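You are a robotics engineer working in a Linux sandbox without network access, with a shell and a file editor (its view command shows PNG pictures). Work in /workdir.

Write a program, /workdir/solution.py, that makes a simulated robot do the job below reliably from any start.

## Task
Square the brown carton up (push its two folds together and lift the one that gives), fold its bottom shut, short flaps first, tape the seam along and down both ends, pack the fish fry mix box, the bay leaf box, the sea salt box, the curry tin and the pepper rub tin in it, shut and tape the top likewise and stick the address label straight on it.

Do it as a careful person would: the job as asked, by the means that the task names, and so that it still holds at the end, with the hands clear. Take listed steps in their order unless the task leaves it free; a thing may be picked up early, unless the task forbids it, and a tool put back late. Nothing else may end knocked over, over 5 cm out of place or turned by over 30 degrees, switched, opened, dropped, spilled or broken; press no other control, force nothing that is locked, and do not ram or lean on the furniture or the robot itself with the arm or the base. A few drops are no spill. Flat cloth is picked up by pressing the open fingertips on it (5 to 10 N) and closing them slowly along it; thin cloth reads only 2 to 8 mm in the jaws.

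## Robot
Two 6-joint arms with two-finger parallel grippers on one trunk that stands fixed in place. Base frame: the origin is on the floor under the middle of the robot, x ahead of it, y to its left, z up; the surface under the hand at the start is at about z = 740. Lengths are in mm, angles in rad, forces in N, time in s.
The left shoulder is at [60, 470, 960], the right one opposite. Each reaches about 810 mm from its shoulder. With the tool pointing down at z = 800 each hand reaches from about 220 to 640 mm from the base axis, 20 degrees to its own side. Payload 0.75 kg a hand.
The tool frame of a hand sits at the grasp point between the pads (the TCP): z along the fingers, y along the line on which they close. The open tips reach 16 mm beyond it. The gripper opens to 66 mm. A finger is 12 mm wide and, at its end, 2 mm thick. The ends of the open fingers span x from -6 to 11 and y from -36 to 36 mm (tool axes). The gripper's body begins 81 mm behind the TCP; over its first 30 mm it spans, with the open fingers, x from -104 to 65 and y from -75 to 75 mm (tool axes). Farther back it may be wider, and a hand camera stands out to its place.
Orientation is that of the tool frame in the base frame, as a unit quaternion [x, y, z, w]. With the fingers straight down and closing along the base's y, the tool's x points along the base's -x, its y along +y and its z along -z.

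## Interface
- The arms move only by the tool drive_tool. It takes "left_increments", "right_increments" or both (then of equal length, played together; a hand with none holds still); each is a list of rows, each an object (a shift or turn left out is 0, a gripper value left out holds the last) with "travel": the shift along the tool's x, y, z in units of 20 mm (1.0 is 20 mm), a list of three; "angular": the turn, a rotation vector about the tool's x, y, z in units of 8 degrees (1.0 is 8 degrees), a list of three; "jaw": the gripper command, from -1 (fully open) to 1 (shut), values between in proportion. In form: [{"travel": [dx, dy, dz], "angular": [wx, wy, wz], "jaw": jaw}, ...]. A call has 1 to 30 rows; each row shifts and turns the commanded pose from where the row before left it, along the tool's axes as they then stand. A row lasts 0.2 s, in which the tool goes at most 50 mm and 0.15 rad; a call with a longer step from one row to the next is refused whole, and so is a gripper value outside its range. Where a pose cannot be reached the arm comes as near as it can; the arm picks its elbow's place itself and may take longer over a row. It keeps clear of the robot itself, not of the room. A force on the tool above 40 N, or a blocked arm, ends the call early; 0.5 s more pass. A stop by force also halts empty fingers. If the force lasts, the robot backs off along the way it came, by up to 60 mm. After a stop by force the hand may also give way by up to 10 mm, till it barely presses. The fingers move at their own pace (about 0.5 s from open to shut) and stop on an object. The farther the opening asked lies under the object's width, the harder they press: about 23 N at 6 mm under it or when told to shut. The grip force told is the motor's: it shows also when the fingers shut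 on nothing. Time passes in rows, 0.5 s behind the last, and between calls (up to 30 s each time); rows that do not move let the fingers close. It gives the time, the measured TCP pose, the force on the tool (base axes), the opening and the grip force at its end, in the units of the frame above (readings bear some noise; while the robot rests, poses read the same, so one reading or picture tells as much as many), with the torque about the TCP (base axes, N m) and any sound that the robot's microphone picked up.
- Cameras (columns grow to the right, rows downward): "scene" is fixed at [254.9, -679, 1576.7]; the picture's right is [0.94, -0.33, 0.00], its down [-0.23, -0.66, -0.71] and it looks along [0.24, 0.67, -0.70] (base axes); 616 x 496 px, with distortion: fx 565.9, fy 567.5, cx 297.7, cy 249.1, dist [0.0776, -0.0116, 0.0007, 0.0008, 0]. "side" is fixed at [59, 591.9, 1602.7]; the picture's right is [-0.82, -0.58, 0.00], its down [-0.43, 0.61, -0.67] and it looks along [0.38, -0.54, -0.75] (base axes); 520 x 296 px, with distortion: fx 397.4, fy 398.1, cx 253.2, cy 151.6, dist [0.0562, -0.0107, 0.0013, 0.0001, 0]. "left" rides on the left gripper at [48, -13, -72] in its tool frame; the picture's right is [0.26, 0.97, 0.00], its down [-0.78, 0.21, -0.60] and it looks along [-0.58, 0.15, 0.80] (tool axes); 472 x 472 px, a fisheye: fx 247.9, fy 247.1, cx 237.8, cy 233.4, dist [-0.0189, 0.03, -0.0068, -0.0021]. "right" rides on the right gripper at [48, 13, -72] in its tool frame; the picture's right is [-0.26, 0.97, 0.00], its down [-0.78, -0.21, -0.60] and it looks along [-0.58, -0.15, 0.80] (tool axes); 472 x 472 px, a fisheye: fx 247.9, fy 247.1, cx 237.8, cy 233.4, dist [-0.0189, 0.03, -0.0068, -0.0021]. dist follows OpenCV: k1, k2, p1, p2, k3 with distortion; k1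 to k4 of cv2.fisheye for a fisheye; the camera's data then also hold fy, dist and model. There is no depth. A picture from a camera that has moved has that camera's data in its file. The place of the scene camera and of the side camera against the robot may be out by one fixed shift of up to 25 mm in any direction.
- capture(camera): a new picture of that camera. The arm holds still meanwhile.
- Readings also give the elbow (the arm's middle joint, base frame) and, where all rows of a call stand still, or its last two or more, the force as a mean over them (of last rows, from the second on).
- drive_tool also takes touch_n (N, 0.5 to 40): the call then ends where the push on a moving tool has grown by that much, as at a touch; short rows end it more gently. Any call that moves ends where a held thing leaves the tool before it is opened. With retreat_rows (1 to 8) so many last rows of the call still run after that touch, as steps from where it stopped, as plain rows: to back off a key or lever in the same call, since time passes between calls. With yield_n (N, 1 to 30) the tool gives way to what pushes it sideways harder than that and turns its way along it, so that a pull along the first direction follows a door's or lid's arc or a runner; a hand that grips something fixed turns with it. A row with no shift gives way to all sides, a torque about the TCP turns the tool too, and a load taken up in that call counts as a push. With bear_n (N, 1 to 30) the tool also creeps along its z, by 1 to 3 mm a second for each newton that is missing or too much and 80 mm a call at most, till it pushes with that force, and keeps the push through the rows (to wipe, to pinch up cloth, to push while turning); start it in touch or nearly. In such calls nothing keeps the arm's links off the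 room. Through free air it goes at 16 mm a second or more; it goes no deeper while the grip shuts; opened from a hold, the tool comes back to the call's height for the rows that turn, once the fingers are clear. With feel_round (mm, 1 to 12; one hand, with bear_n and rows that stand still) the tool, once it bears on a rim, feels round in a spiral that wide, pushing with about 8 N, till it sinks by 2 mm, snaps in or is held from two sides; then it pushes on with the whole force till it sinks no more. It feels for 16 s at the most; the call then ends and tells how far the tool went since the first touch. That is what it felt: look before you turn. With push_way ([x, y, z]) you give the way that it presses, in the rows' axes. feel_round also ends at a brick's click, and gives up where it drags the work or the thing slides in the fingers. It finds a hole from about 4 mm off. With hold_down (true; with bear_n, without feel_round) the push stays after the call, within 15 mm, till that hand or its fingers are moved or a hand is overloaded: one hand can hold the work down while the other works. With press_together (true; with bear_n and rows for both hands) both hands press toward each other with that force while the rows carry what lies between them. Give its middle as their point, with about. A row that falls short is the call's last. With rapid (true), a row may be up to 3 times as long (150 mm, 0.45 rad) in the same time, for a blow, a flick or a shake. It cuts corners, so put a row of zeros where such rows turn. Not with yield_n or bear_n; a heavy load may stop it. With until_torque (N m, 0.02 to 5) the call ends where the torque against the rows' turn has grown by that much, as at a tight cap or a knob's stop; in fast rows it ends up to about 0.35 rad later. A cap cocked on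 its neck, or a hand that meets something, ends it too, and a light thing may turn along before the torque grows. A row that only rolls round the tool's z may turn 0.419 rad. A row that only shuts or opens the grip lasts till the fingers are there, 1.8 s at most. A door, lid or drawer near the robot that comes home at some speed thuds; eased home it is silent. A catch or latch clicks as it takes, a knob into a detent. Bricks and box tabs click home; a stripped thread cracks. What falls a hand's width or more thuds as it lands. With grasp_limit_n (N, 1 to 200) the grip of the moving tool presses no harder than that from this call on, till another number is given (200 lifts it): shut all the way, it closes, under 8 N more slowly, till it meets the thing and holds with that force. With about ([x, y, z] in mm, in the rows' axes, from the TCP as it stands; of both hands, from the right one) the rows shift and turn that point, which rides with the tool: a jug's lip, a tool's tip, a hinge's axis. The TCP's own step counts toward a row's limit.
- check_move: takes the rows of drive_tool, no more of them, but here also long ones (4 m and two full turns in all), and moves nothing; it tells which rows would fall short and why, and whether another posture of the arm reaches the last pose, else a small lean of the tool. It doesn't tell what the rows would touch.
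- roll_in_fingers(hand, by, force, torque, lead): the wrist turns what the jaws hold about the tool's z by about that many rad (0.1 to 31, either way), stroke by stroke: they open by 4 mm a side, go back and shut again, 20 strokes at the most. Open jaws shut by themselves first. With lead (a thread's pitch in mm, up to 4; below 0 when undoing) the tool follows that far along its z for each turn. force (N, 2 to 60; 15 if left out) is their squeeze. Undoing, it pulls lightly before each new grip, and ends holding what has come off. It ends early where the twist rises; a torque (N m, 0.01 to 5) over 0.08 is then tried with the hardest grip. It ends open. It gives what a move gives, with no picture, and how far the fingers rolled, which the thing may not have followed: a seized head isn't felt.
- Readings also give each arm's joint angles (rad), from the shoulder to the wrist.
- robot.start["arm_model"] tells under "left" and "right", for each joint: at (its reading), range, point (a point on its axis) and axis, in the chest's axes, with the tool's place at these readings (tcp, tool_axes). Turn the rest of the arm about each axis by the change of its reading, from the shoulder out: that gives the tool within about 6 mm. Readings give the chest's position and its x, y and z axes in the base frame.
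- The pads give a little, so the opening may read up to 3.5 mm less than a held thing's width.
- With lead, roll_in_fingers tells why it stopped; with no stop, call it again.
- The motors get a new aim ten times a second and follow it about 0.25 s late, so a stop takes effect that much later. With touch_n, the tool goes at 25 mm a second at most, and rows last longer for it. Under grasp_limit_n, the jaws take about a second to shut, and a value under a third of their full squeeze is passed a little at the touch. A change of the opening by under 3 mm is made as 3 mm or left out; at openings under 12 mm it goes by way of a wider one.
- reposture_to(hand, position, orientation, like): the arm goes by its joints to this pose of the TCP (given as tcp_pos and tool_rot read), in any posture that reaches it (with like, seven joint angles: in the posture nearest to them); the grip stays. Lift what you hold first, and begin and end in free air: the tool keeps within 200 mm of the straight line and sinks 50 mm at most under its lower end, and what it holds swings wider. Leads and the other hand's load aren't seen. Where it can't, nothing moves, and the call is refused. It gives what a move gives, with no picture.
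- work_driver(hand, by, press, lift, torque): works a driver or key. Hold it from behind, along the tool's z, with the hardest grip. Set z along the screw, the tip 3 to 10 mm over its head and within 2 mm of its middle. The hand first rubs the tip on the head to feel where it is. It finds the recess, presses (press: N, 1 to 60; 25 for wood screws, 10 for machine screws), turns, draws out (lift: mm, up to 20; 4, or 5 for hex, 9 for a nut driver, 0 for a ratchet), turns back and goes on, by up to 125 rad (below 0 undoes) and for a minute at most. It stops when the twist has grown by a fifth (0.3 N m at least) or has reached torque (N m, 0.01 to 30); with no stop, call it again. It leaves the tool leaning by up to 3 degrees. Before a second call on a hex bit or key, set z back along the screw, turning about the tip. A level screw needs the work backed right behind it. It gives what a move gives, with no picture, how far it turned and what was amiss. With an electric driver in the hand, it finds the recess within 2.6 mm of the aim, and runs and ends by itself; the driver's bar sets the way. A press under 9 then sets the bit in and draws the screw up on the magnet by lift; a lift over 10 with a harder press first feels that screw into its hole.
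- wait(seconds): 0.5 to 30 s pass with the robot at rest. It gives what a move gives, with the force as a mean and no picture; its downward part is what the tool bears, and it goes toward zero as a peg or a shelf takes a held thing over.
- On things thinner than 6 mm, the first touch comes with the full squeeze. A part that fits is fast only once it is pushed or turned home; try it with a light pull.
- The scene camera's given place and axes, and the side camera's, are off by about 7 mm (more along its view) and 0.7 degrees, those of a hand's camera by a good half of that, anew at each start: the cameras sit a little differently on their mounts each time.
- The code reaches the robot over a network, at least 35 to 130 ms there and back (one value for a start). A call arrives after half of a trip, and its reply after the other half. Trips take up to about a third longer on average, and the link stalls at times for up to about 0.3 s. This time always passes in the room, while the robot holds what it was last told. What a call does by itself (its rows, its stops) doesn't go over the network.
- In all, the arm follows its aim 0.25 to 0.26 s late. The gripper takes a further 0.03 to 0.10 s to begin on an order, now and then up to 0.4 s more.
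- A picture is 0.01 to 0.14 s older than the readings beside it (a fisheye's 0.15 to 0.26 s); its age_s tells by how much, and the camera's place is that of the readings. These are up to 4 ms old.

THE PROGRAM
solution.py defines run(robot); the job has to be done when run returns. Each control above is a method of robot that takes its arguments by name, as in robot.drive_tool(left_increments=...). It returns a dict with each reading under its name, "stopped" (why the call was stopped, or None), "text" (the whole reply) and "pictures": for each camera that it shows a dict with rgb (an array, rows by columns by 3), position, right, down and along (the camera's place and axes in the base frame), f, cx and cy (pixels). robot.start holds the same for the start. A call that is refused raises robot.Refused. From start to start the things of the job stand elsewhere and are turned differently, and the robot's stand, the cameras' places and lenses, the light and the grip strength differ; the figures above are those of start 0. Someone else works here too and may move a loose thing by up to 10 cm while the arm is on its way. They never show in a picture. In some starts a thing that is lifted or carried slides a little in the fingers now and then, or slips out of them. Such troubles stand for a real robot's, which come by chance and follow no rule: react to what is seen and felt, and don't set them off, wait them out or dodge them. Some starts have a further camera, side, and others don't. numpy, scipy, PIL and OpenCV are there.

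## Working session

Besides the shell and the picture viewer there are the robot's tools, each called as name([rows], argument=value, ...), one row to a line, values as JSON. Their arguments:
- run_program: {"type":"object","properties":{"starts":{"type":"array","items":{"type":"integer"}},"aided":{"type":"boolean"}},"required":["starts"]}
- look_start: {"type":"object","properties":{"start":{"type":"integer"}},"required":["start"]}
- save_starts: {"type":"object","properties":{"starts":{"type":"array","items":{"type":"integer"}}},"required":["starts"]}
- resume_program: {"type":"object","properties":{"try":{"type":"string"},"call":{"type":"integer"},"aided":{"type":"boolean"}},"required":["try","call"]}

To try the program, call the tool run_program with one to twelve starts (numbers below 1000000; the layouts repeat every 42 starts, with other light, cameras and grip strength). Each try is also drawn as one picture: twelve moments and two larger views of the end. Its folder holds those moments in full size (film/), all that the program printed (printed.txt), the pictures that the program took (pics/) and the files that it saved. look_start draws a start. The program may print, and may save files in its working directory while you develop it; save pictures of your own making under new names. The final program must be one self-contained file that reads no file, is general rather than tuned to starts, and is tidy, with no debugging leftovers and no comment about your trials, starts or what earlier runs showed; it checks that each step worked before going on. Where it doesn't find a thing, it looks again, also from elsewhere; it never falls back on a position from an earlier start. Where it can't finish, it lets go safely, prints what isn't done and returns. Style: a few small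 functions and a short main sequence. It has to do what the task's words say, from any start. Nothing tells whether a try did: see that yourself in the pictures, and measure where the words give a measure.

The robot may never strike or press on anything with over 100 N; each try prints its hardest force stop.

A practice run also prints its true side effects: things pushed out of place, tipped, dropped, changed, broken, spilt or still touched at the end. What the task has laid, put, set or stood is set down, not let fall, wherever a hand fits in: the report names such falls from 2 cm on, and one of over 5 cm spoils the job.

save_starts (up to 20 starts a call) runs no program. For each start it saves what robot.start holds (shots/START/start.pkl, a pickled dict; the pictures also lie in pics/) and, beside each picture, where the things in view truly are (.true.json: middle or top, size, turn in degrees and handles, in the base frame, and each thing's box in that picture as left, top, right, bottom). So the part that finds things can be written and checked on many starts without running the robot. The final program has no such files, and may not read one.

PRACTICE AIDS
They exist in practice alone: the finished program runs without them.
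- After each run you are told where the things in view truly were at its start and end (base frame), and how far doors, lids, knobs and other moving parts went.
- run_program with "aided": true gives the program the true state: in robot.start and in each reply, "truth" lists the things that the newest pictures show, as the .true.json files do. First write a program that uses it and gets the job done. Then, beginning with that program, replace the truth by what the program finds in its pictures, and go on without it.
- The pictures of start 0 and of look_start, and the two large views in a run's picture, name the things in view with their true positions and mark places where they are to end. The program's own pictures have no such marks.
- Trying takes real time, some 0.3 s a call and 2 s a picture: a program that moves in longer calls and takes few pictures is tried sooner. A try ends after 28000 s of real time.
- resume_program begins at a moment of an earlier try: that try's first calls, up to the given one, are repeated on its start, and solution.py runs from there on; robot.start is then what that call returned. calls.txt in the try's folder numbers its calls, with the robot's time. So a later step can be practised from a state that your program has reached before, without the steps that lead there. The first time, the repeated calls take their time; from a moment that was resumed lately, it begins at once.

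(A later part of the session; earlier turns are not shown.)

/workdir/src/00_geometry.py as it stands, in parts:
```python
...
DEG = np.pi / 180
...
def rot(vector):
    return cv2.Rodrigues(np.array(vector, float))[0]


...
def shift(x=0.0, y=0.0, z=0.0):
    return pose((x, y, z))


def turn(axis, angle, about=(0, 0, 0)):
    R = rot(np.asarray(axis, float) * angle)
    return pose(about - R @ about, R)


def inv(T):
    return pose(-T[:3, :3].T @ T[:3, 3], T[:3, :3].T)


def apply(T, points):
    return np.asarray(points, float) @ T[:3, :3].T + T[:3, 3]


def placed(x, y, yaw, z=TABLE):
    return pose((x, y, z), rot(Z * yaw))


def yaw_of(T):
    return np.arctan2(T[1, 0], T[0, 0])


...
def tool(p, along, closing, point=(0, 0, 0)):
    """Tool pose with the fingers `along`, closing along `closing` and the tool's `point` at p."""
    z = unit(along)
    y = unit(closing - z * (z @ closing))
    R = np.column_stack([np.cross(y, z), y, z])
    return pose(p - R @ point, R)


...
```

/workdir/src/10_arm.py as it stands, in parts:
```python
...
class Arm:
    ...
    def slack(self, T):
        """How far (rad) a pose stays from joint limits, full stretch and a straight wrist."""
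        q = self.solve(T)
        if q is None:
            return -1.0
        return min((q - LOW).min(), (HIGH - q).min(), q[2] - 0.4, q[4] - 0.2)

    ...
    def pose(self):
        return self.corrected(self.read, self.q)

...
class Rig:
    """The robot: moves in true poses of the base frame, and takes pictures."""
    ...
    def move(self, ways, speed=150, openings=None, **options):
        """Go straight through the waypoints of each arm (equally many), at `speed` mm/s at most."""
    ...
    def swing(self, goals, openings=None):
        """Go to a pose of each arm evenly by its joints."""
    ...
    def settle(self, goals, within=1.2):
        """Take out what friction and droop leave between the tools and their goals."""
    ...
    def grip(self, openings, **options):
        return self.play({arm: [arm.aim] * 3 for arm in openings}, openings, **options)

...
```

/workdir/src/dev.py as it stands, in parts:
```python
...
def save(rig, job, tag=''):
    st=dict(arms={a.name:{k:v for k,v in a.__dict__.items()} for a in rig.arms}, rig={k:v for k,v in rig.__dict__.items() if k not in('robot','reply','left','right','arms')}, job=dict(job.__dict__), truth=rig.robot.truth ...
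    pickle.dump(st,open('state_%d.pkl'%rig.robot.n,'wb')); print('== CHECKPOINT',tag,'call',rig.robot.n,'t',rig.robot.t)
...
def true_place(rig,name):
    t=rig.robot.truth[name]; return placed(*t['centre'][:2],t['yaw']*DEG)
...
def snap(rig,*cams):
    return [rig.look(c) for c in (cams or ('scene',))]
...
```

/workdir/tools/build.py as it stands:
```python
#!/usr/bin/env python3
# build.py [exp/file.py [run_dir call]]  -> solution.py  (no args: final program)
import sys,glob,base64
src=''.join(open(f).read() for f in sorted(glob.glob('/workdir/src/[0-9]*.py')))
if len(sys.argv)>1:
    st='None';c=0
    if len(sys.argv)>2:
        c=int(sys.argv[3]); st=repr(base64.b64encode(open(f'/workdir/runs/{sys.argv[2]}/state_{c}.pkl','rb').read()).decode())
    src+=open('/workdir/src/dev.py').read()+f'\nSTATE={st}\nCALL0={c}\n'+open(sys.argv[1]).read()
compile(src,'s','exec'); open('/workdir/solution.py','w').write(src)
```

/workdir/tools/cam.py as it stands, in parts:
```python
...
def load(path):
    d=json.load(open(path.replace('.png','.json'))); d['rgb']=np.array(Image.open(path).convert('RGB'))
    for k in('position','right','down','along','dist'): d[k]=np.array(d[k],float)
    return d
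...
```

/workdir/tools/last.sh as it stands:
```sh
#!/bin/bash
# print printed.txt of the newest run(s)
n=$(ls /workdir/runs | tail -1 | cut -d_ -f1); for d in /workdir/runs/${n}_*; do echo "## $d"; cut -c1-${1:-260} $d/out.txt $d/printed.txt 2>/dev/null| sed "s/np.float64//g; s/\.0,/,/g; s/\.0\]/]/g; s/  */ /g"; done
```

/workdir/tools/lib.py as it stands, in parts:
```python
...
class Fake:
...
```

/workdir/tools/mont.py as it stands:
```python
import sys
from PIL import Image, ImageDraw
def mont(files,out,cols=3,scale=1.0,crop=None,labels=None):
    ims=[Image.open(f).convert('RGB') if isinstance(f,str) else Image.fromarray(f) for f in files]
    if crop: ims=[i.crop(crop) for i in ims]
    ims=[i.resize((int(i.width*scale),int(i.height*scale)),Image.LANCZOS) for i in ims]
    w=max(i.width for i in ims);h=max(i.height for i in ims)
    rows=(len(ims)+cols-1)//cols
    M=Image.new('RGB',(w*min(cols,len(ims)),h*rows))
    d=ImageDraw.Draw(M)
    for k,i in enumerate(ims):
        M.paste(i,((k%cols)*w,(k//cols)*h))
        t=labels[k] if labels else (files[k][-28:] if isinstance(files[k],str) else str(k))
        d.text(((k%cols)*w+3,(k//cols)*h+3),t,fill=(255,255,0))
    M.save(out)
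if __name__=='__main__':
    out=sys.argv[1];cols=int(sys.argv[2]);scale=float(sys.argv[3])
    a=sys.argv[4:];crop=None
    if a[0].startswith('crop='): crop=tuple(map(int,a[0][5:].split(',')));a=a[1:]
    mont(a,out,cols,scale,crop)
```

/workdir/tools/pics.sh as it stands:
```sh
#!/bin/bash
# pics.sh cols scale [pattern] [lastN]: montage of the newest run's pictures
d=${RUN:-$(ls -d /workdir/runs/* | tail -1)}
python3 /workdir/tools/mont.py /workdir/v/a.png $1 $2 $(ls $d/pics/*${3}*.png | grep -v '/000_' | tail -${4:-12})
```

View /workdir/v/a.png

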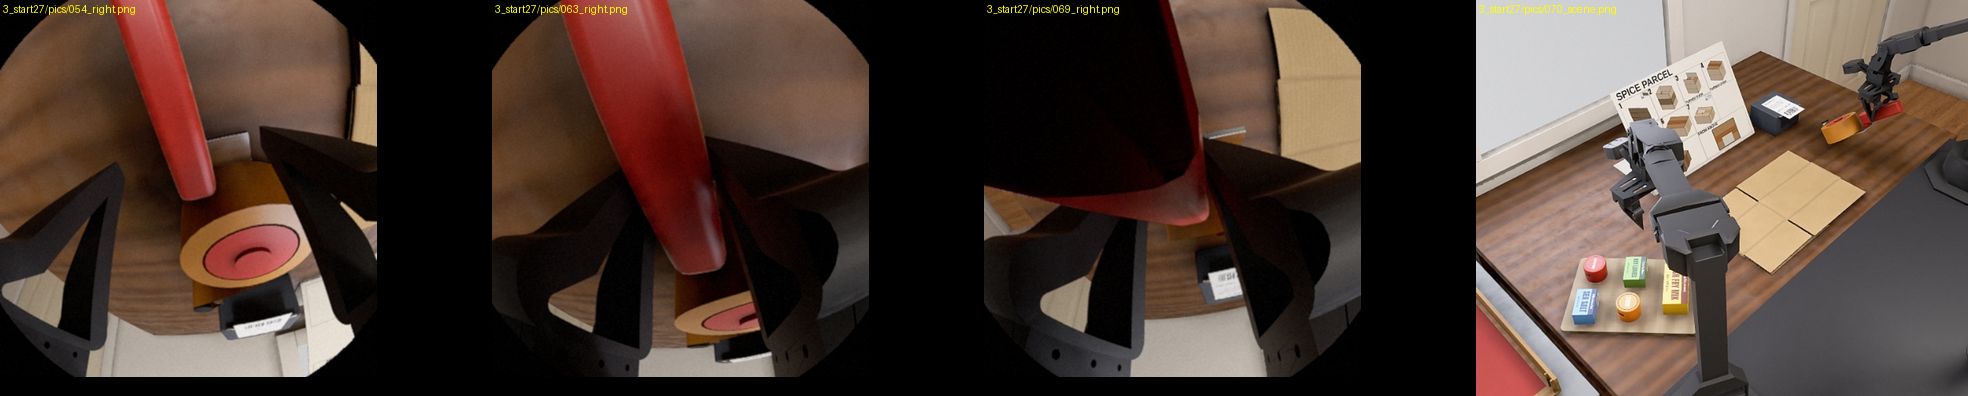

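```bash
cd /workdir
cat > exp/gun3.py <<'EOF'
def experiment(rig,job):
    L,R=rig.arms
    def gt(tag):
        t=rig.robot.now.get('red tape gun',{}); print(tag,t.get('centre'),t.get('yaw'),t.get('tilt'),t.get('foot_top_z'),'R',R.pose[:3,3],R.force,rig.reply['right_torque'],R.opening,rig.reply['right_grip_force'])
    rig.swing({L:tool(np.array([400,300,1000.]),-Z,Y),R:tool(np.array([360,-460,900.]),-Z,Y)})
    for u,w,lean in((-50,35,0),(-48,29,0),(-48,30,25),(-50,16,0)):
        G=true_place(rig,'red tape gun')
        H=tool(np.array([u,-14,w*1.]),(np.sin(lean*DEG),0,-np.cos(lean*DEG)),Y)
        rig.move({R:shift(z=50)@G@H},openings={R:50})
        rig.move({R:G@H},speed=60); rig.settle({R:G@H}); print('---',u,w,lean)
        rig.grip({R:0}); gt('shut')
        rig.move({R:shift(z=40)@G@H},speed=60); gt('up')
        rig.move({R:G@H},speed=60); rig.grip({R:50}); gt('rel'); snap(rig,R)
        rig.move({R:shift(z=50)@G@H})
EOF
python3 tools/build.py exp/gun3.py 006_start27 39
```

```text
(no output)
```

resume_program(try="006_start27", call=39, aided=true)

```text
start 27: the program ran to its end; ended at 99 s after 39 calls; force stops 1, the hardest at 61 N; side effects: none; picture: runs/024_start27/film.png
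truly, at the start (base frame, mm): brown carton middle [395.0, -45.0, 742.0], turned -90.0 degrees; fish fry mix box middle [375.0, 275.0, 772.0], turned 135.0 degrees; brown carton inside top [350.0, -45.0, 828.0], turned -90.0 degrees; bay leaf box middle [482.0, 306.0, 767.0], turned 135.0 degrees; sea salt box middle [483.0, 446.0, 769.0], turned 135.0 degrees; curry tin middle [412.0, 383.0, 772.0], turned 132.0 degrees; pepper rub tin middle [554.0, 368.0, 772.0], turned 132.0 degrees; address label middle [639.0, -430.0, 815.0], turned -90.0 degrees; brown carton front bottom flap middle [301.0, -45.0, 742.0], turned to 0.0 degrees (shut 90.0, open 0.0); brown carton left bottom flap middle [305.0, -10.0, 749.0], turned to 0.0 degrees (shut 90.0, open 0.0); brown carton left wall middle [395.0, -10.0, 749.0], turned to 2.0 degrees (shut 90.0, open 0.0); brown carton back bottom flap middle [301.0, -215.0, 752.0], turned to 0.0 degrees (shut 90.0, open 0.0); brown carton back wall middle [395.0, -215.0, 752.0], turned to 178.0 degrees (shut 90.0, open 0.0); seasoning board middle [445.0, 339.0, 746.0], turned 132.0 degrees; brown carton left top flap middle [485.0, -10.0, 749.0], turned to 0.0 degrees (shut 90.0, open 0.0); brown carton front top flap middle [489.0, -45.0, 742.0], turned to 0.0 degrees (shut 90.0, open 0.0)
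truly, at the end (base frame, mm): brown carton middle [395.0, -45.0, 742.0], turned -90.0 degrees; fish fry mix box middle [375.0, 275.0, 772.0], turned 135.0 degrees; brown carton inside top [350.0, -45.0, 828.0], turned -90.0 degrees; bay leaf box middle [482.0, 306.0, 767.0], turned 135.0 degrees; sea salt box middle [483.0, 446.0, 769.0], turned 135.0 degrees; curry tin middle [412.0, 383.0, 772.0], turned 132.0 degrees; pepper rub tin middle [554.0, 368.0, 772.0], turned 132.0 degrees; address label middle [639.0, -430.0, 815.0], turned -90.0 degrees; red tape gun middle [415.0, -458.0, 769.0], turned 6.0 degrees; brown carton right wall middle [395.0, -250.0, 745.0], turned to 2.0 degrees (shut 90.0, open 0.0); brown carton right bottom flap middle [305.0, -250.0, 745.0], turned to -0.0 degrees (shut 90.0, open 0.0); brown carton back wall middle [395.0, -215.0, 752.0], turned to 178.0 degrees (shut 90.0, open 0.0); seasoning board middle [445.0, 339.0, 746.0], turned 132.0 degrees; brown carton back bottom flap middle [301.0, -215.0, 752.0], turned to 0.0 degrees (shut 90.0, open 0.0); brown carton back top flap middle [489.0, -215.0, 752.0], turned to 0.0 degrees (shut 90.0, open 0.0); label feeder middle [665.0, -430.0, 777.0], turned -90.0 degrees
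truly, parts that move: brown carton front bottom flap turns from 90 (shut) to 0 (open) degrees: 0 at the start, 0 to 0 on the way, 0 at the end; brown carton left bottom flap turns from 90 (shut) to 0 (open) degrees: 0 at the start, 0 to 0 on the way, 0 at the end; brown carton left wall turns from 90 (shut) to 0 (open) degrees: 2 at the start, 2 to 2 on the way, 2 at the end; brown carton back bottom flap turns from 90 (shut) to 0 (open) degrees: 0 at the start, 0 to 0 on the way, 0 at the end; brown carton back wall turns from 90 (shut) to 0 (open) degrees: 178 at the start, 178 to 178 on the way, 178 at the end; brown carton left top flap turns from 90 (shut) to 0 (open) degrees: 0 at the start, 0 to 0 on the way, 0 at the end; brown carton front top flap turns from 90 (shut) to 0 (open) degrees: 0 at the start, 0 to 0 on the way, 0 at the end; brown carton back top flap turns from 90 (shut) to 0 (open) degrees: 0 at the start, 0 to 0 on the way, 0 at the end
```

```bash
cd /workdir && tools/last.sh
```

```text
## /workdir/runs/024_start27
--- -50 35 0
shut [410, -448, 769] -1.0 0 [740, 798] R [ 359.5 -463.8 774.5] [-3.1 -0.4 3.4] [-0.13, -0.28, 0.01] 21.6 25.4
up [400, -445, 792] -1.0 9 [739, 846] R [ 351. -461.3 805.7] [ -0.2 -0.3 -10.3] [-0.17, 0.05, -0.01] 21.9 24.9
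rel [411, -446, 769] 0.0 0 [740, 798] R [ 361.5 -459. 777.2] [ 0.3 -0.7 1.5] [-0.03, -0.02, -0.06] 49.9 0.1
--- -48 29 0
shut [411, -444, 769] -1.0 0 [740, 798] R [ 362.6 -460.3 767.9] [3.9 0.2 5.6] [0.03, 0.3, -0.02] 21.9 24.7
up [404, -440, 794] 0.0 10 [739, 849] R [ 354.7 -456.4 801.2] [ 0.5 0.7 -9. ] [-0.12, 0.12, -0.05] 21.9 24.7
rel [412, -440, 769] -1.0 0 [740, 798] R [ 363.3 -455.2 769.9] [-2.4 1.2 2.4] [0, -0.09, -0.05] 49.9 0.1
 [62] right hand out of reach, approached as far as the arm can: row 2 (row 2: the arm can't take that pose from this posture; short by 6.0 mm and 0.0 rad)
 [63] right hand out of reach, approached as far as the arm can: row 1 (row 1: the arm can't take that pose from this posture; short by 27.0 mm and 0.017 rad)
--- -48 30 25
shut [412, -440, 769] -1.0 0 [740, 798] R [ 365.7 -450.7 804.1] [ 0.3 -0.2 1.2] [-0.11, 0.06, 0] 0.0 19.9
up [412, -440, 769] -1.0 0 [740, 798] R [ 362.8 -452.3 805.4] [ 5.1 -0.4 -3.8] [0.07, -0.06, 0.03] 0.0 19.7
 [66] right hand out of reach, approached as far as the arm can: row 2 (row 2: the arm can't take that pose from this posture; short by 9.0 mm and 0.0 rad)
rel [415, -454, 769] 5.0 0 [740, 798] R [ 367.4 -448.7 802.9] [-6.2 3.2 9.4] [-0.4, 0.09, -0.08] 49.5 0.0
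 [69] right hand out of reach, approached as far as the arm can: row 1 (row 1: the arm can't take that pose from this posture; short by 17.0 mm and 0.017 rad)
 [70] right hand out of reach, approached as far as the arm can: row 1 (row 1: the arm can't take that pose from this posture; short by 8.0 mm and 0.105 rad)
 [71] right hand out of reach, approached as far as the arm can: row 1 (row 1: the arm can't take that pose from this posture; short by 7.0 mm and 0.052 rad)
 [72] right hand out of reach, approached as far as the arm can: row 1 (row 1: the arm can't take that pose from this posture; short by 12.0 mm and 0.105 rad)
--- -50 16 0
shut [417, -446, 769] 2.0 0 [740, 798] R [ 368.3 -456.4 803.1] [-6.4 -0.3 11.8] [-0.13, 0.09, -0.01] 0.0 13.5
up [414, -455, 770] 4.0 1 [738, 801] R [ 371.6 -466.2 800.1] [-3.1 7.1 22.4] [0.22, 0.02, -0.19] 0.0 13.0
 [75] STOPPED stopped in row 3 (right hand): the force on the tool passed its limit at 61
rel [415, -458, 769] 6.0 0 [740, 798] R [ 373.6 -465.9 800.8] [1.3 0.2 0.2] [0.01, -0.05, -0.09] 50.1 0.0
== CHECKPOINT end call 78 t 99.0
```

```bash
cd /workdir
cat tools/tab.py | head -30; python3 - <<'EOF'
import json,glob,pickle,numpy as np
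LAY=[]
for n in range(42):
    T={}
    for f in glob.glob(f'/workdir/shots/{n}/pics/*.true.json'):
        d=json.load(open(f)); 
        for t in (d if isinstance(d,list) else d.get('things')): T[t['name']]=t
    LAY.append(T)
pickle.dump(LAY,open('/workdir/layouts.pkl','wb'))
def s(T,k):
    t=T.get(k); return '%4d %4d %4d'%(t['centre'][0],t['centre'][1],t['yaw']) if t else '   -    -    -'
for n,T in enumerate(LAY):
    it=np.array([T[k]['centre'][:2] for k in('fish fry mix box','bay leaf box','sea salt box','curry tin','pepper rub tin') if k in T])
    print('%2d'%n,'C',s(T,'brown carton'),'|G',s(T,'red tape gun'),'|Lb',s(T,'address label'),'|T',s(T,'seasoning board'),'|items',len(it),'ymin %d'%it[:,1].min(),'x %d..%d'%(it[:,0].min(),it[:,0].max()),'far %d'%np.hypot(*(it-[60,470]).T).max())
EOF
```

```text
import json,glob,pickle,numpy as np
names=set()
for s in range(42):
    T={}
    for f in glob.glob(f'shots/{s}/pics/*.true.json'):
        for t in json.load(open(f))['things']: T[t['name']]=t
    names|=set(T)
    d=pickle.load(open(f'shots/{s}/start.pkl','rb'))
    def g(n):
        t=T.get(n)
        return '-' if not t else '%4d %4d %4d'%(t['centre'][0],t['centre'][1],t.get('yaw',0))
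    tape=[n for n in T if 'tape' in n]
    print(s,'C',g('brown carton'),'| fish',g('fish fry mix box'),'| lab',g('address label'),'| gun',g(tape[0]) if tape else '-','|',np.round(d['pictures']['scene']['position']).astype(int),'side' in d['pictures'],d['pictures']['scene']['rgb'].shape[:2])
print(names)
 0 C  369  -12  -65 |G    -    -    - |Lb  654 -401  -87 |T    -    -    - |items 5 ymin 217 x 471..607 far 571
 1 C  468   17  -91 |G    -    -    - |Lb  678 -419  -72 |T  502  348 -139 |items 5 ymin 276 x 396..564 far 540
 2 C  353  -15  -93 |G    -    -    - |Lb  698 -396  -73 |T  473  382  100 |items 5 ymin 334 x 380..581 far 535
 3 C  299  -49  -77 |G    -    -    - |Lb  640 -507  -81 |T  342  270    3 |items 5 ymin 168 x 292..400 far 451
 4 C  445   55  -90 |G    -    -    - |Lb  689 -330  -90 |T  417  429 -180 |items 5 ymin 334 x 362..469 far 413
 5 C  484  -39  -86 |G    -    -    - |Lb  728 -403  -65 |T    -    -    - |items 5 ymin 249 x 521..720 far 693
 6 C  421  -62  -72 |G    -    -    - |Lb  733 -449  -98 |T  468  298  134 |items 5 ymin 232 x 400..576 far 534
 7 C  432   47 -105 |G    -    -    - |Lb  753 -397  -80 |T  593  359  100 |items 5 ymin 311 x 500..701 far 657
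 8 C  474  -59  -99 |G    -    -    - |Lb  736 -445  -82 |T  459  321  124 |items 5 ymin 268 x 380..571 far 528
 9 C  426   13  -98 |G    -    -    - |Lb  702 -318  -95 |T    -    -    - |items 5 ymin 277 x 358..561 far 511
10 C  495   55  -90 |G    -    -    - |Lb  739 -330  -90 |T  508  381  -78 |items 5 ymin 309 x 399..601 far 545
11 C  387   24  -77 |G    -    -    - |Lb  725 -333  -82 |T    -    -    - |items 5 ymin 304 x 451..599 far 539
12 C  295   97  -66 |G    -    -    - |Lb  603 -293  -76 |T    -    -    - |items 5 ymin 401 x 358..557 far 500
13 C  395  -95  -90 |G    -    -    - |Lb  639 -480  -90 |T  492  288  158 |items 5 ymin 200 x 443..577 far 528
14 C  419  -30  -87 |G    -    -    - |Lb  639 -380  -90 |T  413  355   72 |items 5 ymin 274 x 323..525 far 474
15 C  341  -77  -90 |G    -    -    - |Lb  587 -461  -91 |T  407  302  -35 |items 5 ymin 189 x 307..461 far 439
16 C  451  -35  -87 |G    -    -    - |Lb  653 -401  -97 |T    -    -    - |items 5 ymin 232 x 347..545 far 514
17 C  409   53  -71 |G    -    -    - |Lb  665 -375 -117 |T  393  371  -16 |items 5 ymin 260 x 316..445 far 414
18 C    -    -    - |G    -    -    - |Lb  689 -430  -90 |T    -    -    - |items 5 ymin 184 x 367..474 far 501
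19 C  343  149  -67 |G    -    -    - |Lb  651 -309  -94 |T  527  419  -91 |items 5 ymin 364 x 426..622 far 564
20 C  357    1  -79 |G    -    -    - |Lb  647 -387  -98 |T  454  341 -147 |items 5 ymin 261 x 355..505 far 491
21 C  371 -119 -105 |G    -    -    - |Lb  575 -504  -94 |T    -    -    - |items 5 ymin 162 x 335..537 far 546
22 C  358   44  -96 |G    -    -    - |Lb  655 -381  -93 |T  390  376 -177 |items 5 ymin 281 x 332..440 far 389
23 C  395  -45  -90 |G    -    -    - |Lb  639 -430  -90 |T  494  296 -167 |items 5 ymin 203 x 420..542 far 528
24 C  445  -95  -90 |G    -    -    - |Lb  689 -480  -90 |T  510  239  -99 |items 5 ymin 186 x 403..604 far 597
25 C  440  -21  -78 |G    -    -    - |Lb  731 -414  -56 |T  480  318  167 |items 5 ymin 225 x 427..553 far 497
26 C  478    2 -118 |G    -    -    - |Lb  690 -450  -96 |T    -    -    - |items 5 ymin 237 x 351..472 far 458
27 C  395  -45  -90 |G    -    -    - |Lb  639 -430  -90 |T  445  339  132 |items 5 ymin 275 x 375..554 far 504
28 C  480   38  -98 |G    -    -    - |Lb  697 -360  -81 |T  619  370   76 |items 5 ymin 295 x 527..729 far 672
29 C  409  -17  -92 |G    -    -    - |Lb  653 -472  -76 |T  475  271  110 |items 5 ymin 226 x 386..587 far 568
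30 C  395    5  -90 |G    -    -    - |Lb  639 -380  -90 |T    -    -    - |items 5 ymin 240 x 437..562 far 532
31 C  373   -2  -64 |G    -    -    - |Lb  651 -395  -87 |T  441  333  136 |items 5 ymin 264 x 375..547 far 497
32 C  395  -45  -90 |G    -    -    - |Lb  639 -430  -90 |T  464  270  177 |items 5 ymin 175 x 409..522 far 495
33 C  407   74  -95 |G    -    -    - |Lb  629 -320  -93 |T    -    -    - |items 5 ymin 331 x 376..576 far 531
34 C  395   34  -70 |G    -    -    - |Lb  685 -386  -90 |T    -    -    - |items 5 ymin 291 x 390..587 far 555
35 C  462  -91  -98 |G    -    -    - |Lb  756 -441  -92 |T  540  262   76 |items 5 ymin 188 x 448..650 far 631
36 C  445  -45  -90 |G    -    -    - |Lb  689 -430  -90 |T    -    -    - |items 5 ymin 247 x 377..566 far 552
37 C  395   55  -90 |G    -    -    - |Lb  639 -330  -90 |T    -    -    - |items 5 ymin 386 x 325..522 far 463
38 C  345    5  -90 |G    -    -    - |Lb  589 -380  -90 |T  383  343  -23 |items 5 ymin 230 x 295..431 far 409
39 C  481   64  -99 |G  459 -300  -10 |Lb  702 -354 -115 |T  448  332   98 |items 5 ymin 283 x 354..554 far 524
40 C  460   -2  -91 |G    -    -    - |Lb  740 -424  -63 |T  499  314  -32 |items 5 ymin 201 x 402..550 far 519
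41 C  448  -32 -104 |G    -    -    - |Lb  676 -433  -94 |T  490  332  -70 |items 5 ymin 248 x 379..580 far 530
```

```bash
cd /workdir && cat > src/50_gun.py <<'EOF'


# ---------------------------------------------------------------- the tape gun
# Gun frame: x to the nose, z up along the roller while the gun lies on its side, origin on the table.

ROLLER = np.array([139.5, -47.5, 0.0])
ROLLER_RADIUS = 12.0
GUN_MID = 29.0
GUN_GRIP = tool(np.array([-52, -14, 29.0]), -Z, Y)


def gun_rolled(lying, t, heading):
    """The gun part t of the way from lying to standing on its roller, whose lower rim stays in place."""
    rim = apply(lying, ROLLER - ROLLER_RADIUS * Y)
    yaw = yaw_of(lying) + (heading - yaw_of(lying)) * t * t
    return (pose(rim, rot(Z * yaw)) @ turn(X, 80 * DEG * t) @ shift(y=ROLLER_RADIUS)
            @ turn(Z, -60 * DEG * t) @ pose(-ROLLER))


def gun_upright(centre, travel, pitch):
    """The gun with its roller's middle at `centre`, to be drawn along `travel`, the handle raised by `pitch`."""
    frame = pose(centre, np.column_stack([-travel, Z, np.cross(-travel, Z)]))
    return frame @ turn(Z, -pitch) @ pose(-ROLLER - GUN_MID * Z)
EOF
python3 - <<'EOF'
import sys; sys.path.insert(0,'/workdir/tools')
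from lib import *
rig=Rig(Fake(27)); R=rig.right
BODY=np.array([(0,36,16),(0,-36,16),(-104,28,-90),(-104,-28,-90),(25,78,-81),(25,-78,-81),(-30,78,-81),(-30,-78,-81),(65,30,-81),(65,-30,-81)])
for hd in(-30,-50,-70):
  for x,y,yaw in((410,-450,0),(330,-520,25),(330,-520,-25),(510,-520,25),(510,-300,-25),(510,-300,25),(330,-300,-25),(330,-300,25)):
    G=placed(x,y,yaw*DEG); Ts=[gun_rolled(G,t,hd*DEG)@GUN_GRIP for t in np.linspace(0,1,11)]
    print(hd,(x,y,yaw),np.array([R.slack(T) for T in Ts]).round(1),'low',min(apply(T,BODY)[:,2].min() for T in Ts).round())
EOF
```

```text
-30 (410, -450, 0) [0.3 0.4 0.5 0.6 0.7 0.8 0.9 0.9 0.8 0.8 0.8] low 753.0
-30 (330, -520, 25) [0.2 0.4 0.5 0.7 0.8 0.8 0.9 0.9 0.8 0.8 0.7] low 753.0
-30 (330, -520, -25) [0.2 0.2 0.3 0.4 0.6 0.7 0.7 0.8 0.8 0.7 0.5] low 753.0
-30 (510, -520, 25) [0.6 0.7 0.7 0.6 0.6 0.6 0.6 0.5 0.5 0.5 0.5] low 753.0
-30 (510, -300, -25) [0.6 0.5 0.4 0.4 0.4 0.4 0.5 0.6 0.7 0.8 0.7] low 753.0
-30 (510, -300, 25) [0.6 0.6 0.6 0.6 0.6 0.6 0.6 0.6 0.6 0.6 0.6] low 753.0
-30 (330, -300, -25) [0.3 0.2 0.1 0.1 0.1 0.2 0.4 0.5 0.5 0.5 0.5] low 753.0
-30 (330, -300, 25) [0.3 0.3 0.4 0.5 0.6 0.6 0.7 0.7 0.8 0.8 0.7] low 753.0
-50 (410, -450, 0) [0.3 0.4 0.5 0.5 0.6 0.7 0.8 0.8 0.9 0.9 0.9] low 753.0
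-50 (330, -520, 25) [0.2 0.4 0.5 0.7 0.8 0.8 0.8 0.8 0.8 0.8 0.7] low 753.0
-50 (330, -520, -25) [0.2 0.2 0.3 0.4 0.5 0.6 0.7 0.7 0.8 0.8 0.8] low 753.0
-50 (510, -520, 25) [0.6 0.7 0.7 0.6 0.6 0.6 0.6 0.6 0.6 0.6 0.7] low 753.0
-50 (510, -300, -25) [0.6 0.5 0.4 0.4 0.4 0.4 0.4 0.4 0.5 0.6 0.7] low 753.0
-50 (510, -300, 25) [0.6 0.6 0.6 0.6 0.6 0.6 0.6 0.6 0.6 0.5 0.5] low 753.0
-50 (330, -300, -25) [0.3 0.2 0.1 0.1 0.1 0.2 0.3 0.4 0.5 0.4 0.4] low 753.0
-50 (330, -300, 25) [0.3 0.3 0.4 0.5 0.5 0.6 0.6 0.6 0.6 0.6 0.3] low 753.0
-70 (410, -450, 0) [0.3 0.4 0.5 0.5 0.6 0.6 0.7 0.7 0.6 0.7 0.5] low 753.0
-70 (330, -520, 25) [0.2 0.4 0.5 0.7 0.7 0.8 0.8 0.8 0.7 0.6 0.5] low 753.0
-70 (330, -520, -25) [0.2 0.2 0.3 0.4 0.5 0.6 0.7 0.7 0.7 0.6 0.6] low 753.0
-70 (510, -520, 25) [0.6 0.7 0.7 0.6 0.6 0.6 0.6 0.6 0.7 0.6 0.6] low 753.0
-70 (510, -300, -25) [0.6 0.5 0.4 0.4 0.3 0.3 0.3 0.3 0.3 0.4 0.2] low 753.0
-70 (510, -300, 25) [0.6 0.6 0.6 0.6 0.6 0.6 0.6 0.6 0.4 0.3 0. ] low 753.0
-70 (330, -300, -25) [ 0.3  0.2  0.1  0.1  0.1  0.1  0.2  0.3  0.4  0.2 -0. ] low 753.0
-70 (330, -300, 25) [0.3 0.3 0.4 0.4 0.5 0.5 0.5 0.4 0.4 0.1 0.3] low 753.0
```

```bash
cd /workdir && cat > exp/gun4.py <<'EOF'
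def gt(rig,tag,H=GUN_GRIP):
    R=rig.right; t=rig.robot.now.get('red tape gun',{}); G=R.pose@inv(H)
    print(rig.robot.n,tag,t.get('centre'),t.get('yaw'),t.get('tilt'),'exp',apply(G,(0,0,29)),'roller',apply(G,ROLLER+29*Z),'F',R.force,rig.reply['right_torque'],R.opening, [k for k in rig.robot.now if 'tape' in k and k!='red tape gun'])
def experiment(rig,job):
    L,R=rig.arms; H=GUN_GRIP
    G=true_place(rig,'red tape gun'); F=job.flat
    hold=lambda z: F@tool(np.array([-90,0,z]),(0.3,0,-1),Y,(4,0,16))
    rig.swing({L:hold(120),R:shift(z=120)@G@H})
    rig.move({R:shift(z=40)@G@H,L:hold(25)},openings={R:50})
    rig.move({R:G@H},speed=60); rig.settle({R:G@H})
    rig.grip({R:0}); gt(rig,'shut'); snap(rig,R)
    G=R.pose@inv(H); G=placed(*G[:2,3],yaw_of(G))
    for ts in((.1,.2,.3),(.4,.5,.6),(.7,.8),(.9,1)):
        rig.move({R:[gun_rolled(G,t,-30*DEG)@H for t in ts]},speed=120); gt(rig,'t%.1f'%ts[-1])
    snap(rig,'side')
    tr=np.array([-.707,.707,0])
    rig.move({R:shift(z=30)@R.goal}); gt(rig,'lift')
    rig.move({R:gun_upright(np.array([530,-420,880.]),tr,75*DEG)@H}); gt(rig,'upright'); snap(rig,R,'side')
    rig.move({L:hold(-20)},speed=25,touch_n=8); rig.move({L:shift(z=-8)@L.goal})
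    rig.move({R:gun_upright(np.array([490,-290,800.]),tr,75*DEG)@H}); gt(rig,'above'); snap(rig,L)
    save(rig,job,'above')
    rig.move({R:gun_upright(np.array([490,-290,750.]),tr,75*DEG)@H},speed=25,touch_n=8); gt(rig,'touch')
    for k in range(5):
        rig.move({R:pose(tr*25-Z*(3 if k==0 else 0))@R.goal},speed=50); gt(rig,'pull')
    snap(rig,R,'side','scene')
EOF
python3 tools/build.py exp/gun4.py 006_start27 39
```

```text
(no output)
```

resume_program(try="006_start27", call=39, aided=true)

```text
start 27: the program ran to its end; ended at 87 s after 29 calls; force stops 0; side effects: parcel left is still touched; parcel gun is still touched; picture: runs/025_start27/film.png
truly, at the start (base frame, mm): brown carton middle [395.0, -45.0, 742.0], turned -90.0 degrees; fish fry mix box middle [375.0, 275.0, 772.0], turned 135.0 degrees; brown carton inside top [350.0, -45.0, 828.0], turned -90.0 degrees; bay leaf box middle [482.0, 306.0, 767.0], turned 135.0 degrees; sea salt box middle [483.0, 446.0, 769.0], turned 135.0 degrees; curry tin middle [412.0, 383.0, 772.0], turned 132.0 degrees; pepper rub tin middle [554.0, 368.0, 772.0], turned 132.0 degrees; address label middle [639.0, -430.0, 815.0], turned -90.0 degrees; brown carton front bottom flap middle [301.0, -45.0, 742.0], turned to 0.0 degrees (shut 90.0, open 0.0); brown carton left bottom flap middle [305.0, -10.0, 749.0], turned to 0.0 degrees (shut 90.0, open 0.0); brown carton left wall middle [395.0, -10.0, 749.0], turned to 2.0 degrees (shut 90.0, open 0.0); brown carton back bottom flap middle [301.0, -215.0, 752.0], turned to 0.0 degrees (shut 90.0, open 0.0); brown carton back wall middle [395.0, -215.0, 752.0], turned to 178.0 degrees (shut 90.0, open 0.0); seasoning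 board middle [445.0, 339.0, 746.0], turned 132.0 degrees; brown carton left top flap middle [485.0, -10.0, 749.0], turned to 0.0 degrees (shut 90.0, open 0.0); brown carton front top flap middle [489.0, -45.0, 742.0], turned to 0.0 degrees (shut 90.0, open 0.0)
truly, at the end (base frame, mm): brown carton middle [396.0, -47.0, 742.0], turned -90.0 degrees; fish fry mix box middle [375.0, 275.0, 772.0], turned 135.0 degrees; brown carton inside top [352.0, -47.0, 829.0], turned -90.0 degrees; bay leaf box middle [482.0, 306.0, 767.0], turned 135.0 degrees; sea salt box middle [483.0, 446.0, 769.0], turned 135.0 degrees; curry tin middle [412.0, 383.0, 772.0], turned 132.0 degrees; pepper rub tin middle [554.0, 368.0, 772.0], turned 132.0 degrees; address label middle [639.0, -430.0, 815.0], turned -90.0 degrees; brown carton left wall middle [396.0, -12.0, 749.0], turned to 2.0 degrees (shut 90.0, open 0.0); red tape gun middle [412.0, -213.0, 914.0], turned -51.0 degrees; brown carton left top flap middle [486.0, -12.0, 749.0], turned to 0.0 degrees (shut 90.0, open 0.0); brown carton left bottom flap middle [306.0, -11.0, 749.0], turned to 0.0 degrees (shut 90.0, open 0.0); brown carton front top flap middle [490.0, -47.0, 742.0], turned to 0.0 degrees (shut 90.0, open 0.0); brown carton front bottom flap middle [302.0, -46.0, 742.0], turned to 0.0 degrees (shut 90.0, open 0.0); brown carton back wall middle [395.0, -217.0, 751.0], turned to 178.0 degrees (shut 90.0, open 0.0); brown carton back bottom flap middle [302.0, -216.0, 751.0], turned to 0.0 degrees (shut 90.0, open 0.0)
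truly, parts that move: brown carton front bottom flap turns from 90 (shut) to 0 (open) degrees: 0 at the start, 0 to 0 on the way, 0 at the end; brown carton left bottom flap turns from 90 (shut) to 0 (open) degrees: 0 at the start, 0 to 0 on the way, 0 at the end; brown carton left wall turns from 90 (shut) to 0 (open) degrees: 2 at the start, 2 to 2 on the way, 2 at the end; brown carton back bottom flap turns from 90 (shut) to 0 (open) degrees: 0 at the start, 0 to 0 on the way, 0 at the end; brown carton back wall turns from 90 (shut) to 0 (open) degrees: 178 at the start, 178 to 178 on the way, 178 at the end; brown carton left top flap turns from 90 (shut) to 0 (open) degrees: 0 at the start, 0 to 0 on the way, 0 at the end; brown carton front top flap turns from 90 (shut) to 0 (open) degrees: 0 at the start, 0 to 0 on the way, 0 at the end; brown carton back top flap turns from 90 (shut) to 0 (open) degrees: 0 at the start, 0 to 0.5 on the way, 0.4 at the end
```

```bash
cd /workdir && tools/last.sh; tools/pics.sh 4 0.85 "" 8
```

```text
## /workdir/runs/025_start27
45 shut [410, -448, 769] -1.0 0 exp [ 409.4 -450.1 768.4] roller [ 549. -497.3 768.8] F [1.3 0.2 4.6] [0.02, -0.02, 0.12] 21.6 []
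47 t0.3 [429, -416, 805] -20.0 24 exp [ 428.2 -418.6 800.9] roller [ 542.6 -502.8 761.6] F [-1. 0.1 -7.6] [-0.18, 0.02, 0.06] 21.6 []
48 t0.6 [475, -419, 857] -36.0 48 exp [ 471.8 -421.9 854.1] roller [ 539.6 -515.3 762.5] F [-7.4 2.8 -2.1] [-0.12, 0.15, 0.02] 21.9 []
49 t0.8 [505, -447, 885] -44.0 65 exp [ 500.8 -448.9 880.9] roller [ 535.5 -521.9 757.7] F [-7.8 2.9 -1.1] [-0.17, 0.07, 0.04] 21.6 []
50 t1.0 [524, -490, 901] -44.0 81 exp [ 520. -490.6 896. ] roller [ 531.9 -524.4 753.1] F [-6.8 4.6 1.2] [-0.29, 0.1, -0.03] 21.6 []
52 lift [522, -490, 916] -46.0 81 exp [ 517.8 -490.2 911.5] roller [ 524.3 -521.2 767.5] F [ 0.1 0.7 -9.6] [0.17, 0.09, -0.15] 21.6 []
53 upright [540, -428, 1019] -45.0 90 exp [ 535.8 -426.8 1014.1] roller [ 524.1 -418.3 867.5] F [ 7.6 -2.8 -6.8] [-0.02, 0.04, 0.15] 21.6 []
 [56] STOPPED stopped in row 6 (left hand): the force on the tool changed by as much as w
58 above [502, -299, 943] -47.0 89 exp [ 497.9 -298.3 939. ] roller [ 484.8 -290.2 792.5] F [2.4 0.3 1.6] [0.05, 0.28, 0] 21.6 []
== CHECKPOINT above call 59 t 77.9
 [60] STOPPED stopped in row 10 (right hand): the force on the tool changed by as much as
60 touch [501, -300, 914] -49.0 89 exp [ 497.6 -297.7 909.4] roller [ 488.3 -287.3 762.7] F [ 2.8 1.5 -3.4] [0.22, -0.26, -0.04] 21.6 []
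61 pull [485, -283, 914] -49.0 89 exp [ 481.8 -280.8 909.5] roller [ 472.3 -270.7 762.8] F [ 7. 0.3 -0.7] [-0.01, 0.01, 0.02] 21.6 []
62 pull [466, -265, 914] -50.0 89 exp [ 462.9 -263.1 909.7] roller [ 453. -253.2 763. ] F [ 4.8 0.2 -2.8] [0.23, -0.1, 0.08] 21.6 []
63 pull [449, -248, 914] -50.0 89 exp [ 445.9 -246.7 909.9] roller [ 435.9 -237. 763.2] F [ 6.3 1.5 -2.7] [0.11, 0.04, 0.01] 21.6 []
64 pull [431, -230, 914] -50.0 89 exp [ 428.4 -227.5 909.9] roller [ 418.6 -217.8 763.2] F [ 4.2 1.4 -3. ] [0.1, -0.16, -0.04] 21.6 []
65 pull [412, -213, 914] -51.0 89 exp [ 409.4 -210.6 910. ] roller [ 398.7 -200.9 763.4] F [ 4.7 1.6 -2.1] [0.09, 0.02, 0.04] 21.6 []
== CHECKPOINT end call 68 t 86.7
```

View /workdir/v/a.png

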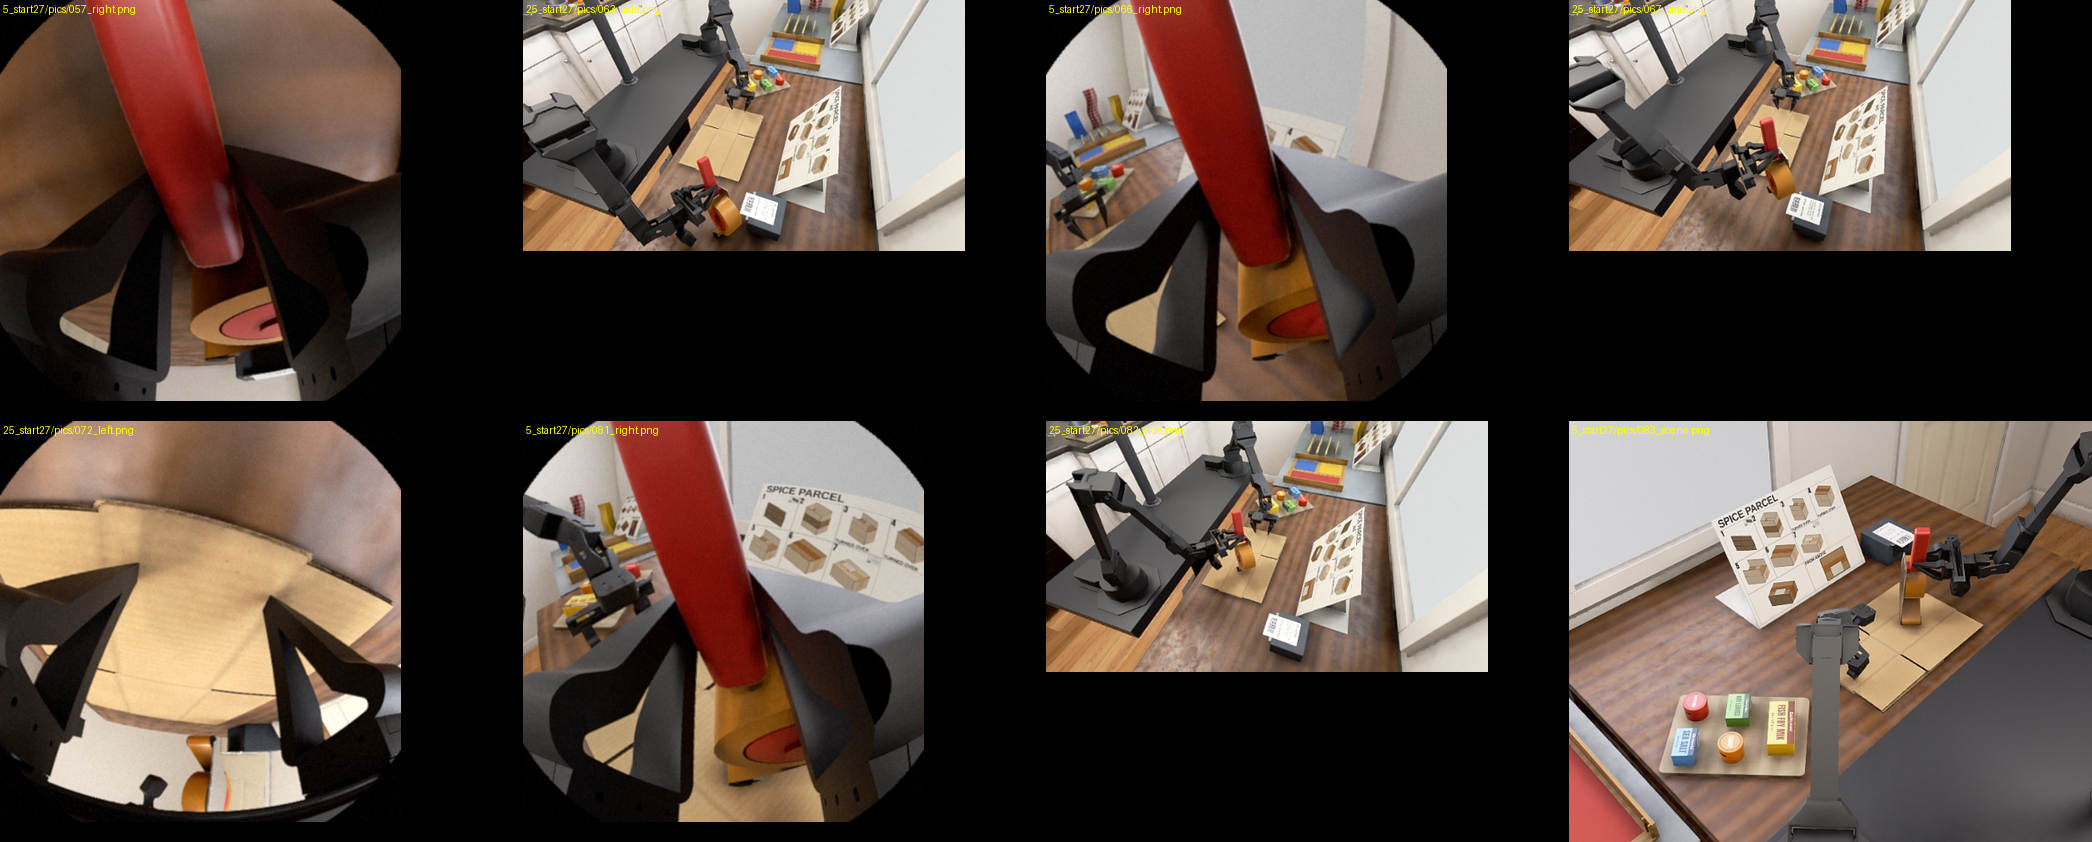

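```bash
cd /workdir
python3 - <<'EOF'
s=open('/workdir/exp/gun4.py').read()
s=s[:s.index('def experiment')]+'''def experiment(rig,job):
    L,R=rig.arms; H=GUN_GRIP
    tr=np.array([-.707,.707,0])
    rig.move({R:gun_upright(np.array([490,-290,750.]),tr,75*DEG)@H},speed=25,touch_n=8); gt(rig,'touch')
    for k in range(3):
        rig.move({R:pose(-Z*4)@R.goal},speed=50); gt(rig,'press')
    for k in range(5):
        rig.move({R:pose(tr*25)@R.goal},speed=50); gt(rig,'pull')
    snap(rig,'side','scene')
    rig.move({R:pose(Z*50)@R.goal},speed=50); gt(rig,'up')
    snap(rig,'side','scene')
'''
open('/workdir/exp/gun5.py','w').write(s)
EOF
python3 tools/build.py exp/gun5.py 025_start27 59
```

```text
(no output)
```

resume_program(try="025_start27", call=59, aided=true)

```text
start 27: the program ran to its end; ended at 92 s after 14 calls; force stops 0; side effects: parcel gun was pushed out of place; parcel left is still touched; picture: runs/026_start27/film.png
truly, at the start (base frame, mm): brown carton middle [395.0, -45.0, 742.0], turned -90.0 degrees; fish fry mix box middle [375.0, 275.0, 772.0], turned 135.0 degrees; brown carton inside top [350.0, -45.0, 828.0], turned -90.0 degrees; bay leaf box middle [482.0, 306.0, 767.0], turned 135.0 degrees; sea salt box middle [483.0, 446.0, 769.0], turned 135.0 degrees; curry tin middle [412.0, 383.0, 772.0], turned 132.0 degrees; pepper rub tin middle [554.0, 368.0, 772.0], turned 132.0 degrees; address label middle [639.0, -430.0, 815.0], turned -90.0 degrees; brown carton front bottom flap middle [301.0, -45.0, 742.0], turned to 0.0 degrees (shut 90.0, open 0.0); brown carton left bottom flap middle [305.0, -10.0, 749.0], turned to 0.0 degrees (shut 90.0, open 0.0); brown carton left wall middle [395.0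, -10.0, 749.0], turned to 2.0 degrees (shut 90.0, open 0.0); brown carton back bottom flap middle [301.0, -215.0, 752.0], turned to 0.0 degrees (shut 90.0, open 0.0); brown carton back wall middle [395.0, -215.0, 752.0], turned to 178.0 degrees (shut 90.0, open 0.0); seasoning board middle [445.0, 339.0, 746.0], turned 132.0 degrees; brown carton left top flap middle [485.0, -10.0, 749.0], turned to 0.0 degrees (shut 90.0, open 0.0); brown carton front top flap middle [489.0, -45.0, 742.0], turned to 0.0 degrees (shut 90.0, open 0.0)
truly, at the end (base frame, mm): brown carton middle [396.0, -47.0, 742.0], turned -90.0 degrees; fish fry mix box middle [375.0, 275.0, 772.0], turned 135.0 degrees; brown carton inside top [351.0, -47.0, 828.0], turned -90.0 degrees; bay leaf box middle [482.0, 306.0, 767.0], turned 135.0 degrees; sea salt box middle [483.0, 446.0, 769.0], turned 135.0 degrees; curry tin middle [412.0, 383.0, 772.0], turned 132.0 degrees; pepper rub tin middle [554.0, 368.0, 772.0], turned 132.0 degrees; address label middle [639.0, -430.0, 815.0], turned -90.0 degrees; brown carton left wall middle [396.0, -12.0, 749.0], turned to 2.0 degrees (shut 90.0, open 0.0); brown carton left top flap middle [486.0, -12.0, 749.0], turned to 0.0 degrees (shut 90.0, open 0.0); brown carton left bottom flap middle [306.0, -12.0, 749.0], turned to 0.0 degrees (shut 90.0, open 0.0); brown carton front top flap middle [490.0, -47.0, 742.0], turned to 0.0 degrees (shut 90.0, open 0.0); brown carton front bottom flap middle [302.0, -47.0, 742.0], turned to 0.0 degrees (shut 90.0, open 0.0); brown carton back wall middle [395.0, -217.0, 752.0], turned to 178.0 degrees (shut 90.0, open 0.0); brown carton back bottom flap middle [302.0, -217.0, 752.0], turned to 0.0 degrees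 (shut 90.0, open 0.0); brown carton back top flap middle [489.0, -217.0, 752.0], turned to 0.0 degrees (shut 90.0, open 0.0)
truly, parts that move: brown carton front bottom flap turns from 90 (shut) to 0 (open) degrees: 0 at the start, 0 to 0 on the way, 0 at the end; brown carton left bottom flap turns from 90 (shut) to 0 (open) degrees: 0 at the start, 0 to 0 on the way, 0 at the end; brown carton left wall turns from 90 (shut) to 0 (open) degrees: 2 at the start, 2 to 2 on the way, 2 at the end; brown carton back bottom flap turns from 90 (shut) to 0 (open) degrees: 0 at the start, 0 to 0 on the way, 0 at the end; brown carton back wall turns from 90 (shut) to 0 (open) degrees: 178 at the start, 178 to 178 on the way, 178 at the end; brown carton left top flap turns from 90 (shut) to 0 (open) degrees: 0 at the start, 0 to 0 on the way, 0 at the end; brown carton front top flap turns from 90 (shut) to 0 (open) degrees: 0 at the start, 0 to 0 on the way, 0 at the end; brown carton back top flap turns from 90 (shut) to 0 (open) degrees: 0 at the start, 0 to 0 on the way, 0 at the end
```

```bash
cd /workdir && tools/last.sh; python3 - <<'EOF'
import glob
from PIL import Image
d=sorted(glob.glob('/workdir/runs/*'))[-1]
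f=sorted(glob.glob(d+'/pics/*.png'))[-4:]
ims=[Image.open(p).crop((130,110,290,250) if 'side' in p else (300,110,500,285)).resize((480,420),Image.LANCZOS) for p in f]
o=Image.new('RGB',(1920,420))
for i,im in enumerate(ims): o.paste(im,(480*i,0))
o.save('/workdir/v/a.png')
EOF
```

```text
## /workdir/runs/026_start27
60 touch [427, -402, 769] -27.0 0 exp [ 495. -296.6 892.8] roller [ 485.4 -288.6 745.9] F [ 2.5 -1.3 3.6] [-0.1, 0.14, 0.02] 0.0 []
61 press [427, -402, 769] -27.0 0 exp [ 495.3 -296.6 889. ] roller [ 485.9 -289. 742.1] F [ 1.4 -1. 2.8] [-0.07, 0.14, 0.02] 0.0 []
62 press [427, -402, 769] -27.0 0 exp [ 494.7 -296.3 885.6] roller [ 485.6 -288.4 738.7] F [ 2.3 -0.2 4.1] [-0.11, 0.13, 0.04] 0.0 []
63 press [427, -402, 769] -27.0 0 exp [ 494.2 -296.6 881.2] roller [ 484.7 -288.8 734.4] F [ 0.1 -1. 3.9] [-0.07, 0.15, 0.04] 0.0 []
64 pull [427, -402, 769] -27.0 0 exp [ 477.1 -279.3 873.6] roller [ 465.4 -272.3 726.8] F [ 5.6 0.6 -4.5] [-0.08, 0.18, 0.02] 0.0 []
65 pull None None None exp [ 460.1 -262.3 874.6] roller [ 448.4 -255.7 727.9] F [ 5.2 1.4 -5.3] [-0.07, 0.19, 0.04] 0.0 []
66 pull None None None exp [ 440.5 -244. 874.3] roller [ 428.8 -237.8 727.5] F [ 4.9 1.3 -5.8] [-0.12, 0.2, 0.01] 0.0 []
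67 pull None None None exp [ 424.8 -226.2 875.2] roller [ 413.2 -220.4 728.4] F [ 3.9 2. -6.6] [-0.07, 0.16, 0.06] 0.0 []
68 pull None None None exp [ 407.2 -208.3 876.7] roller [ 396.9 -202.3 729.9] F [ 4.5 1.7 -3.3] [-0.09, 0.16, 0.05] 0.0 []
71 up None None None exp [ 406.9 -208.8 925.3] roller [ 397.5 -204.6 778.3] F [ 2.9 2.8 -5. ] [-0.11, -0.04, -0.05] 0.0 []
== CHECKPOINT end call 73 t 91.9
```

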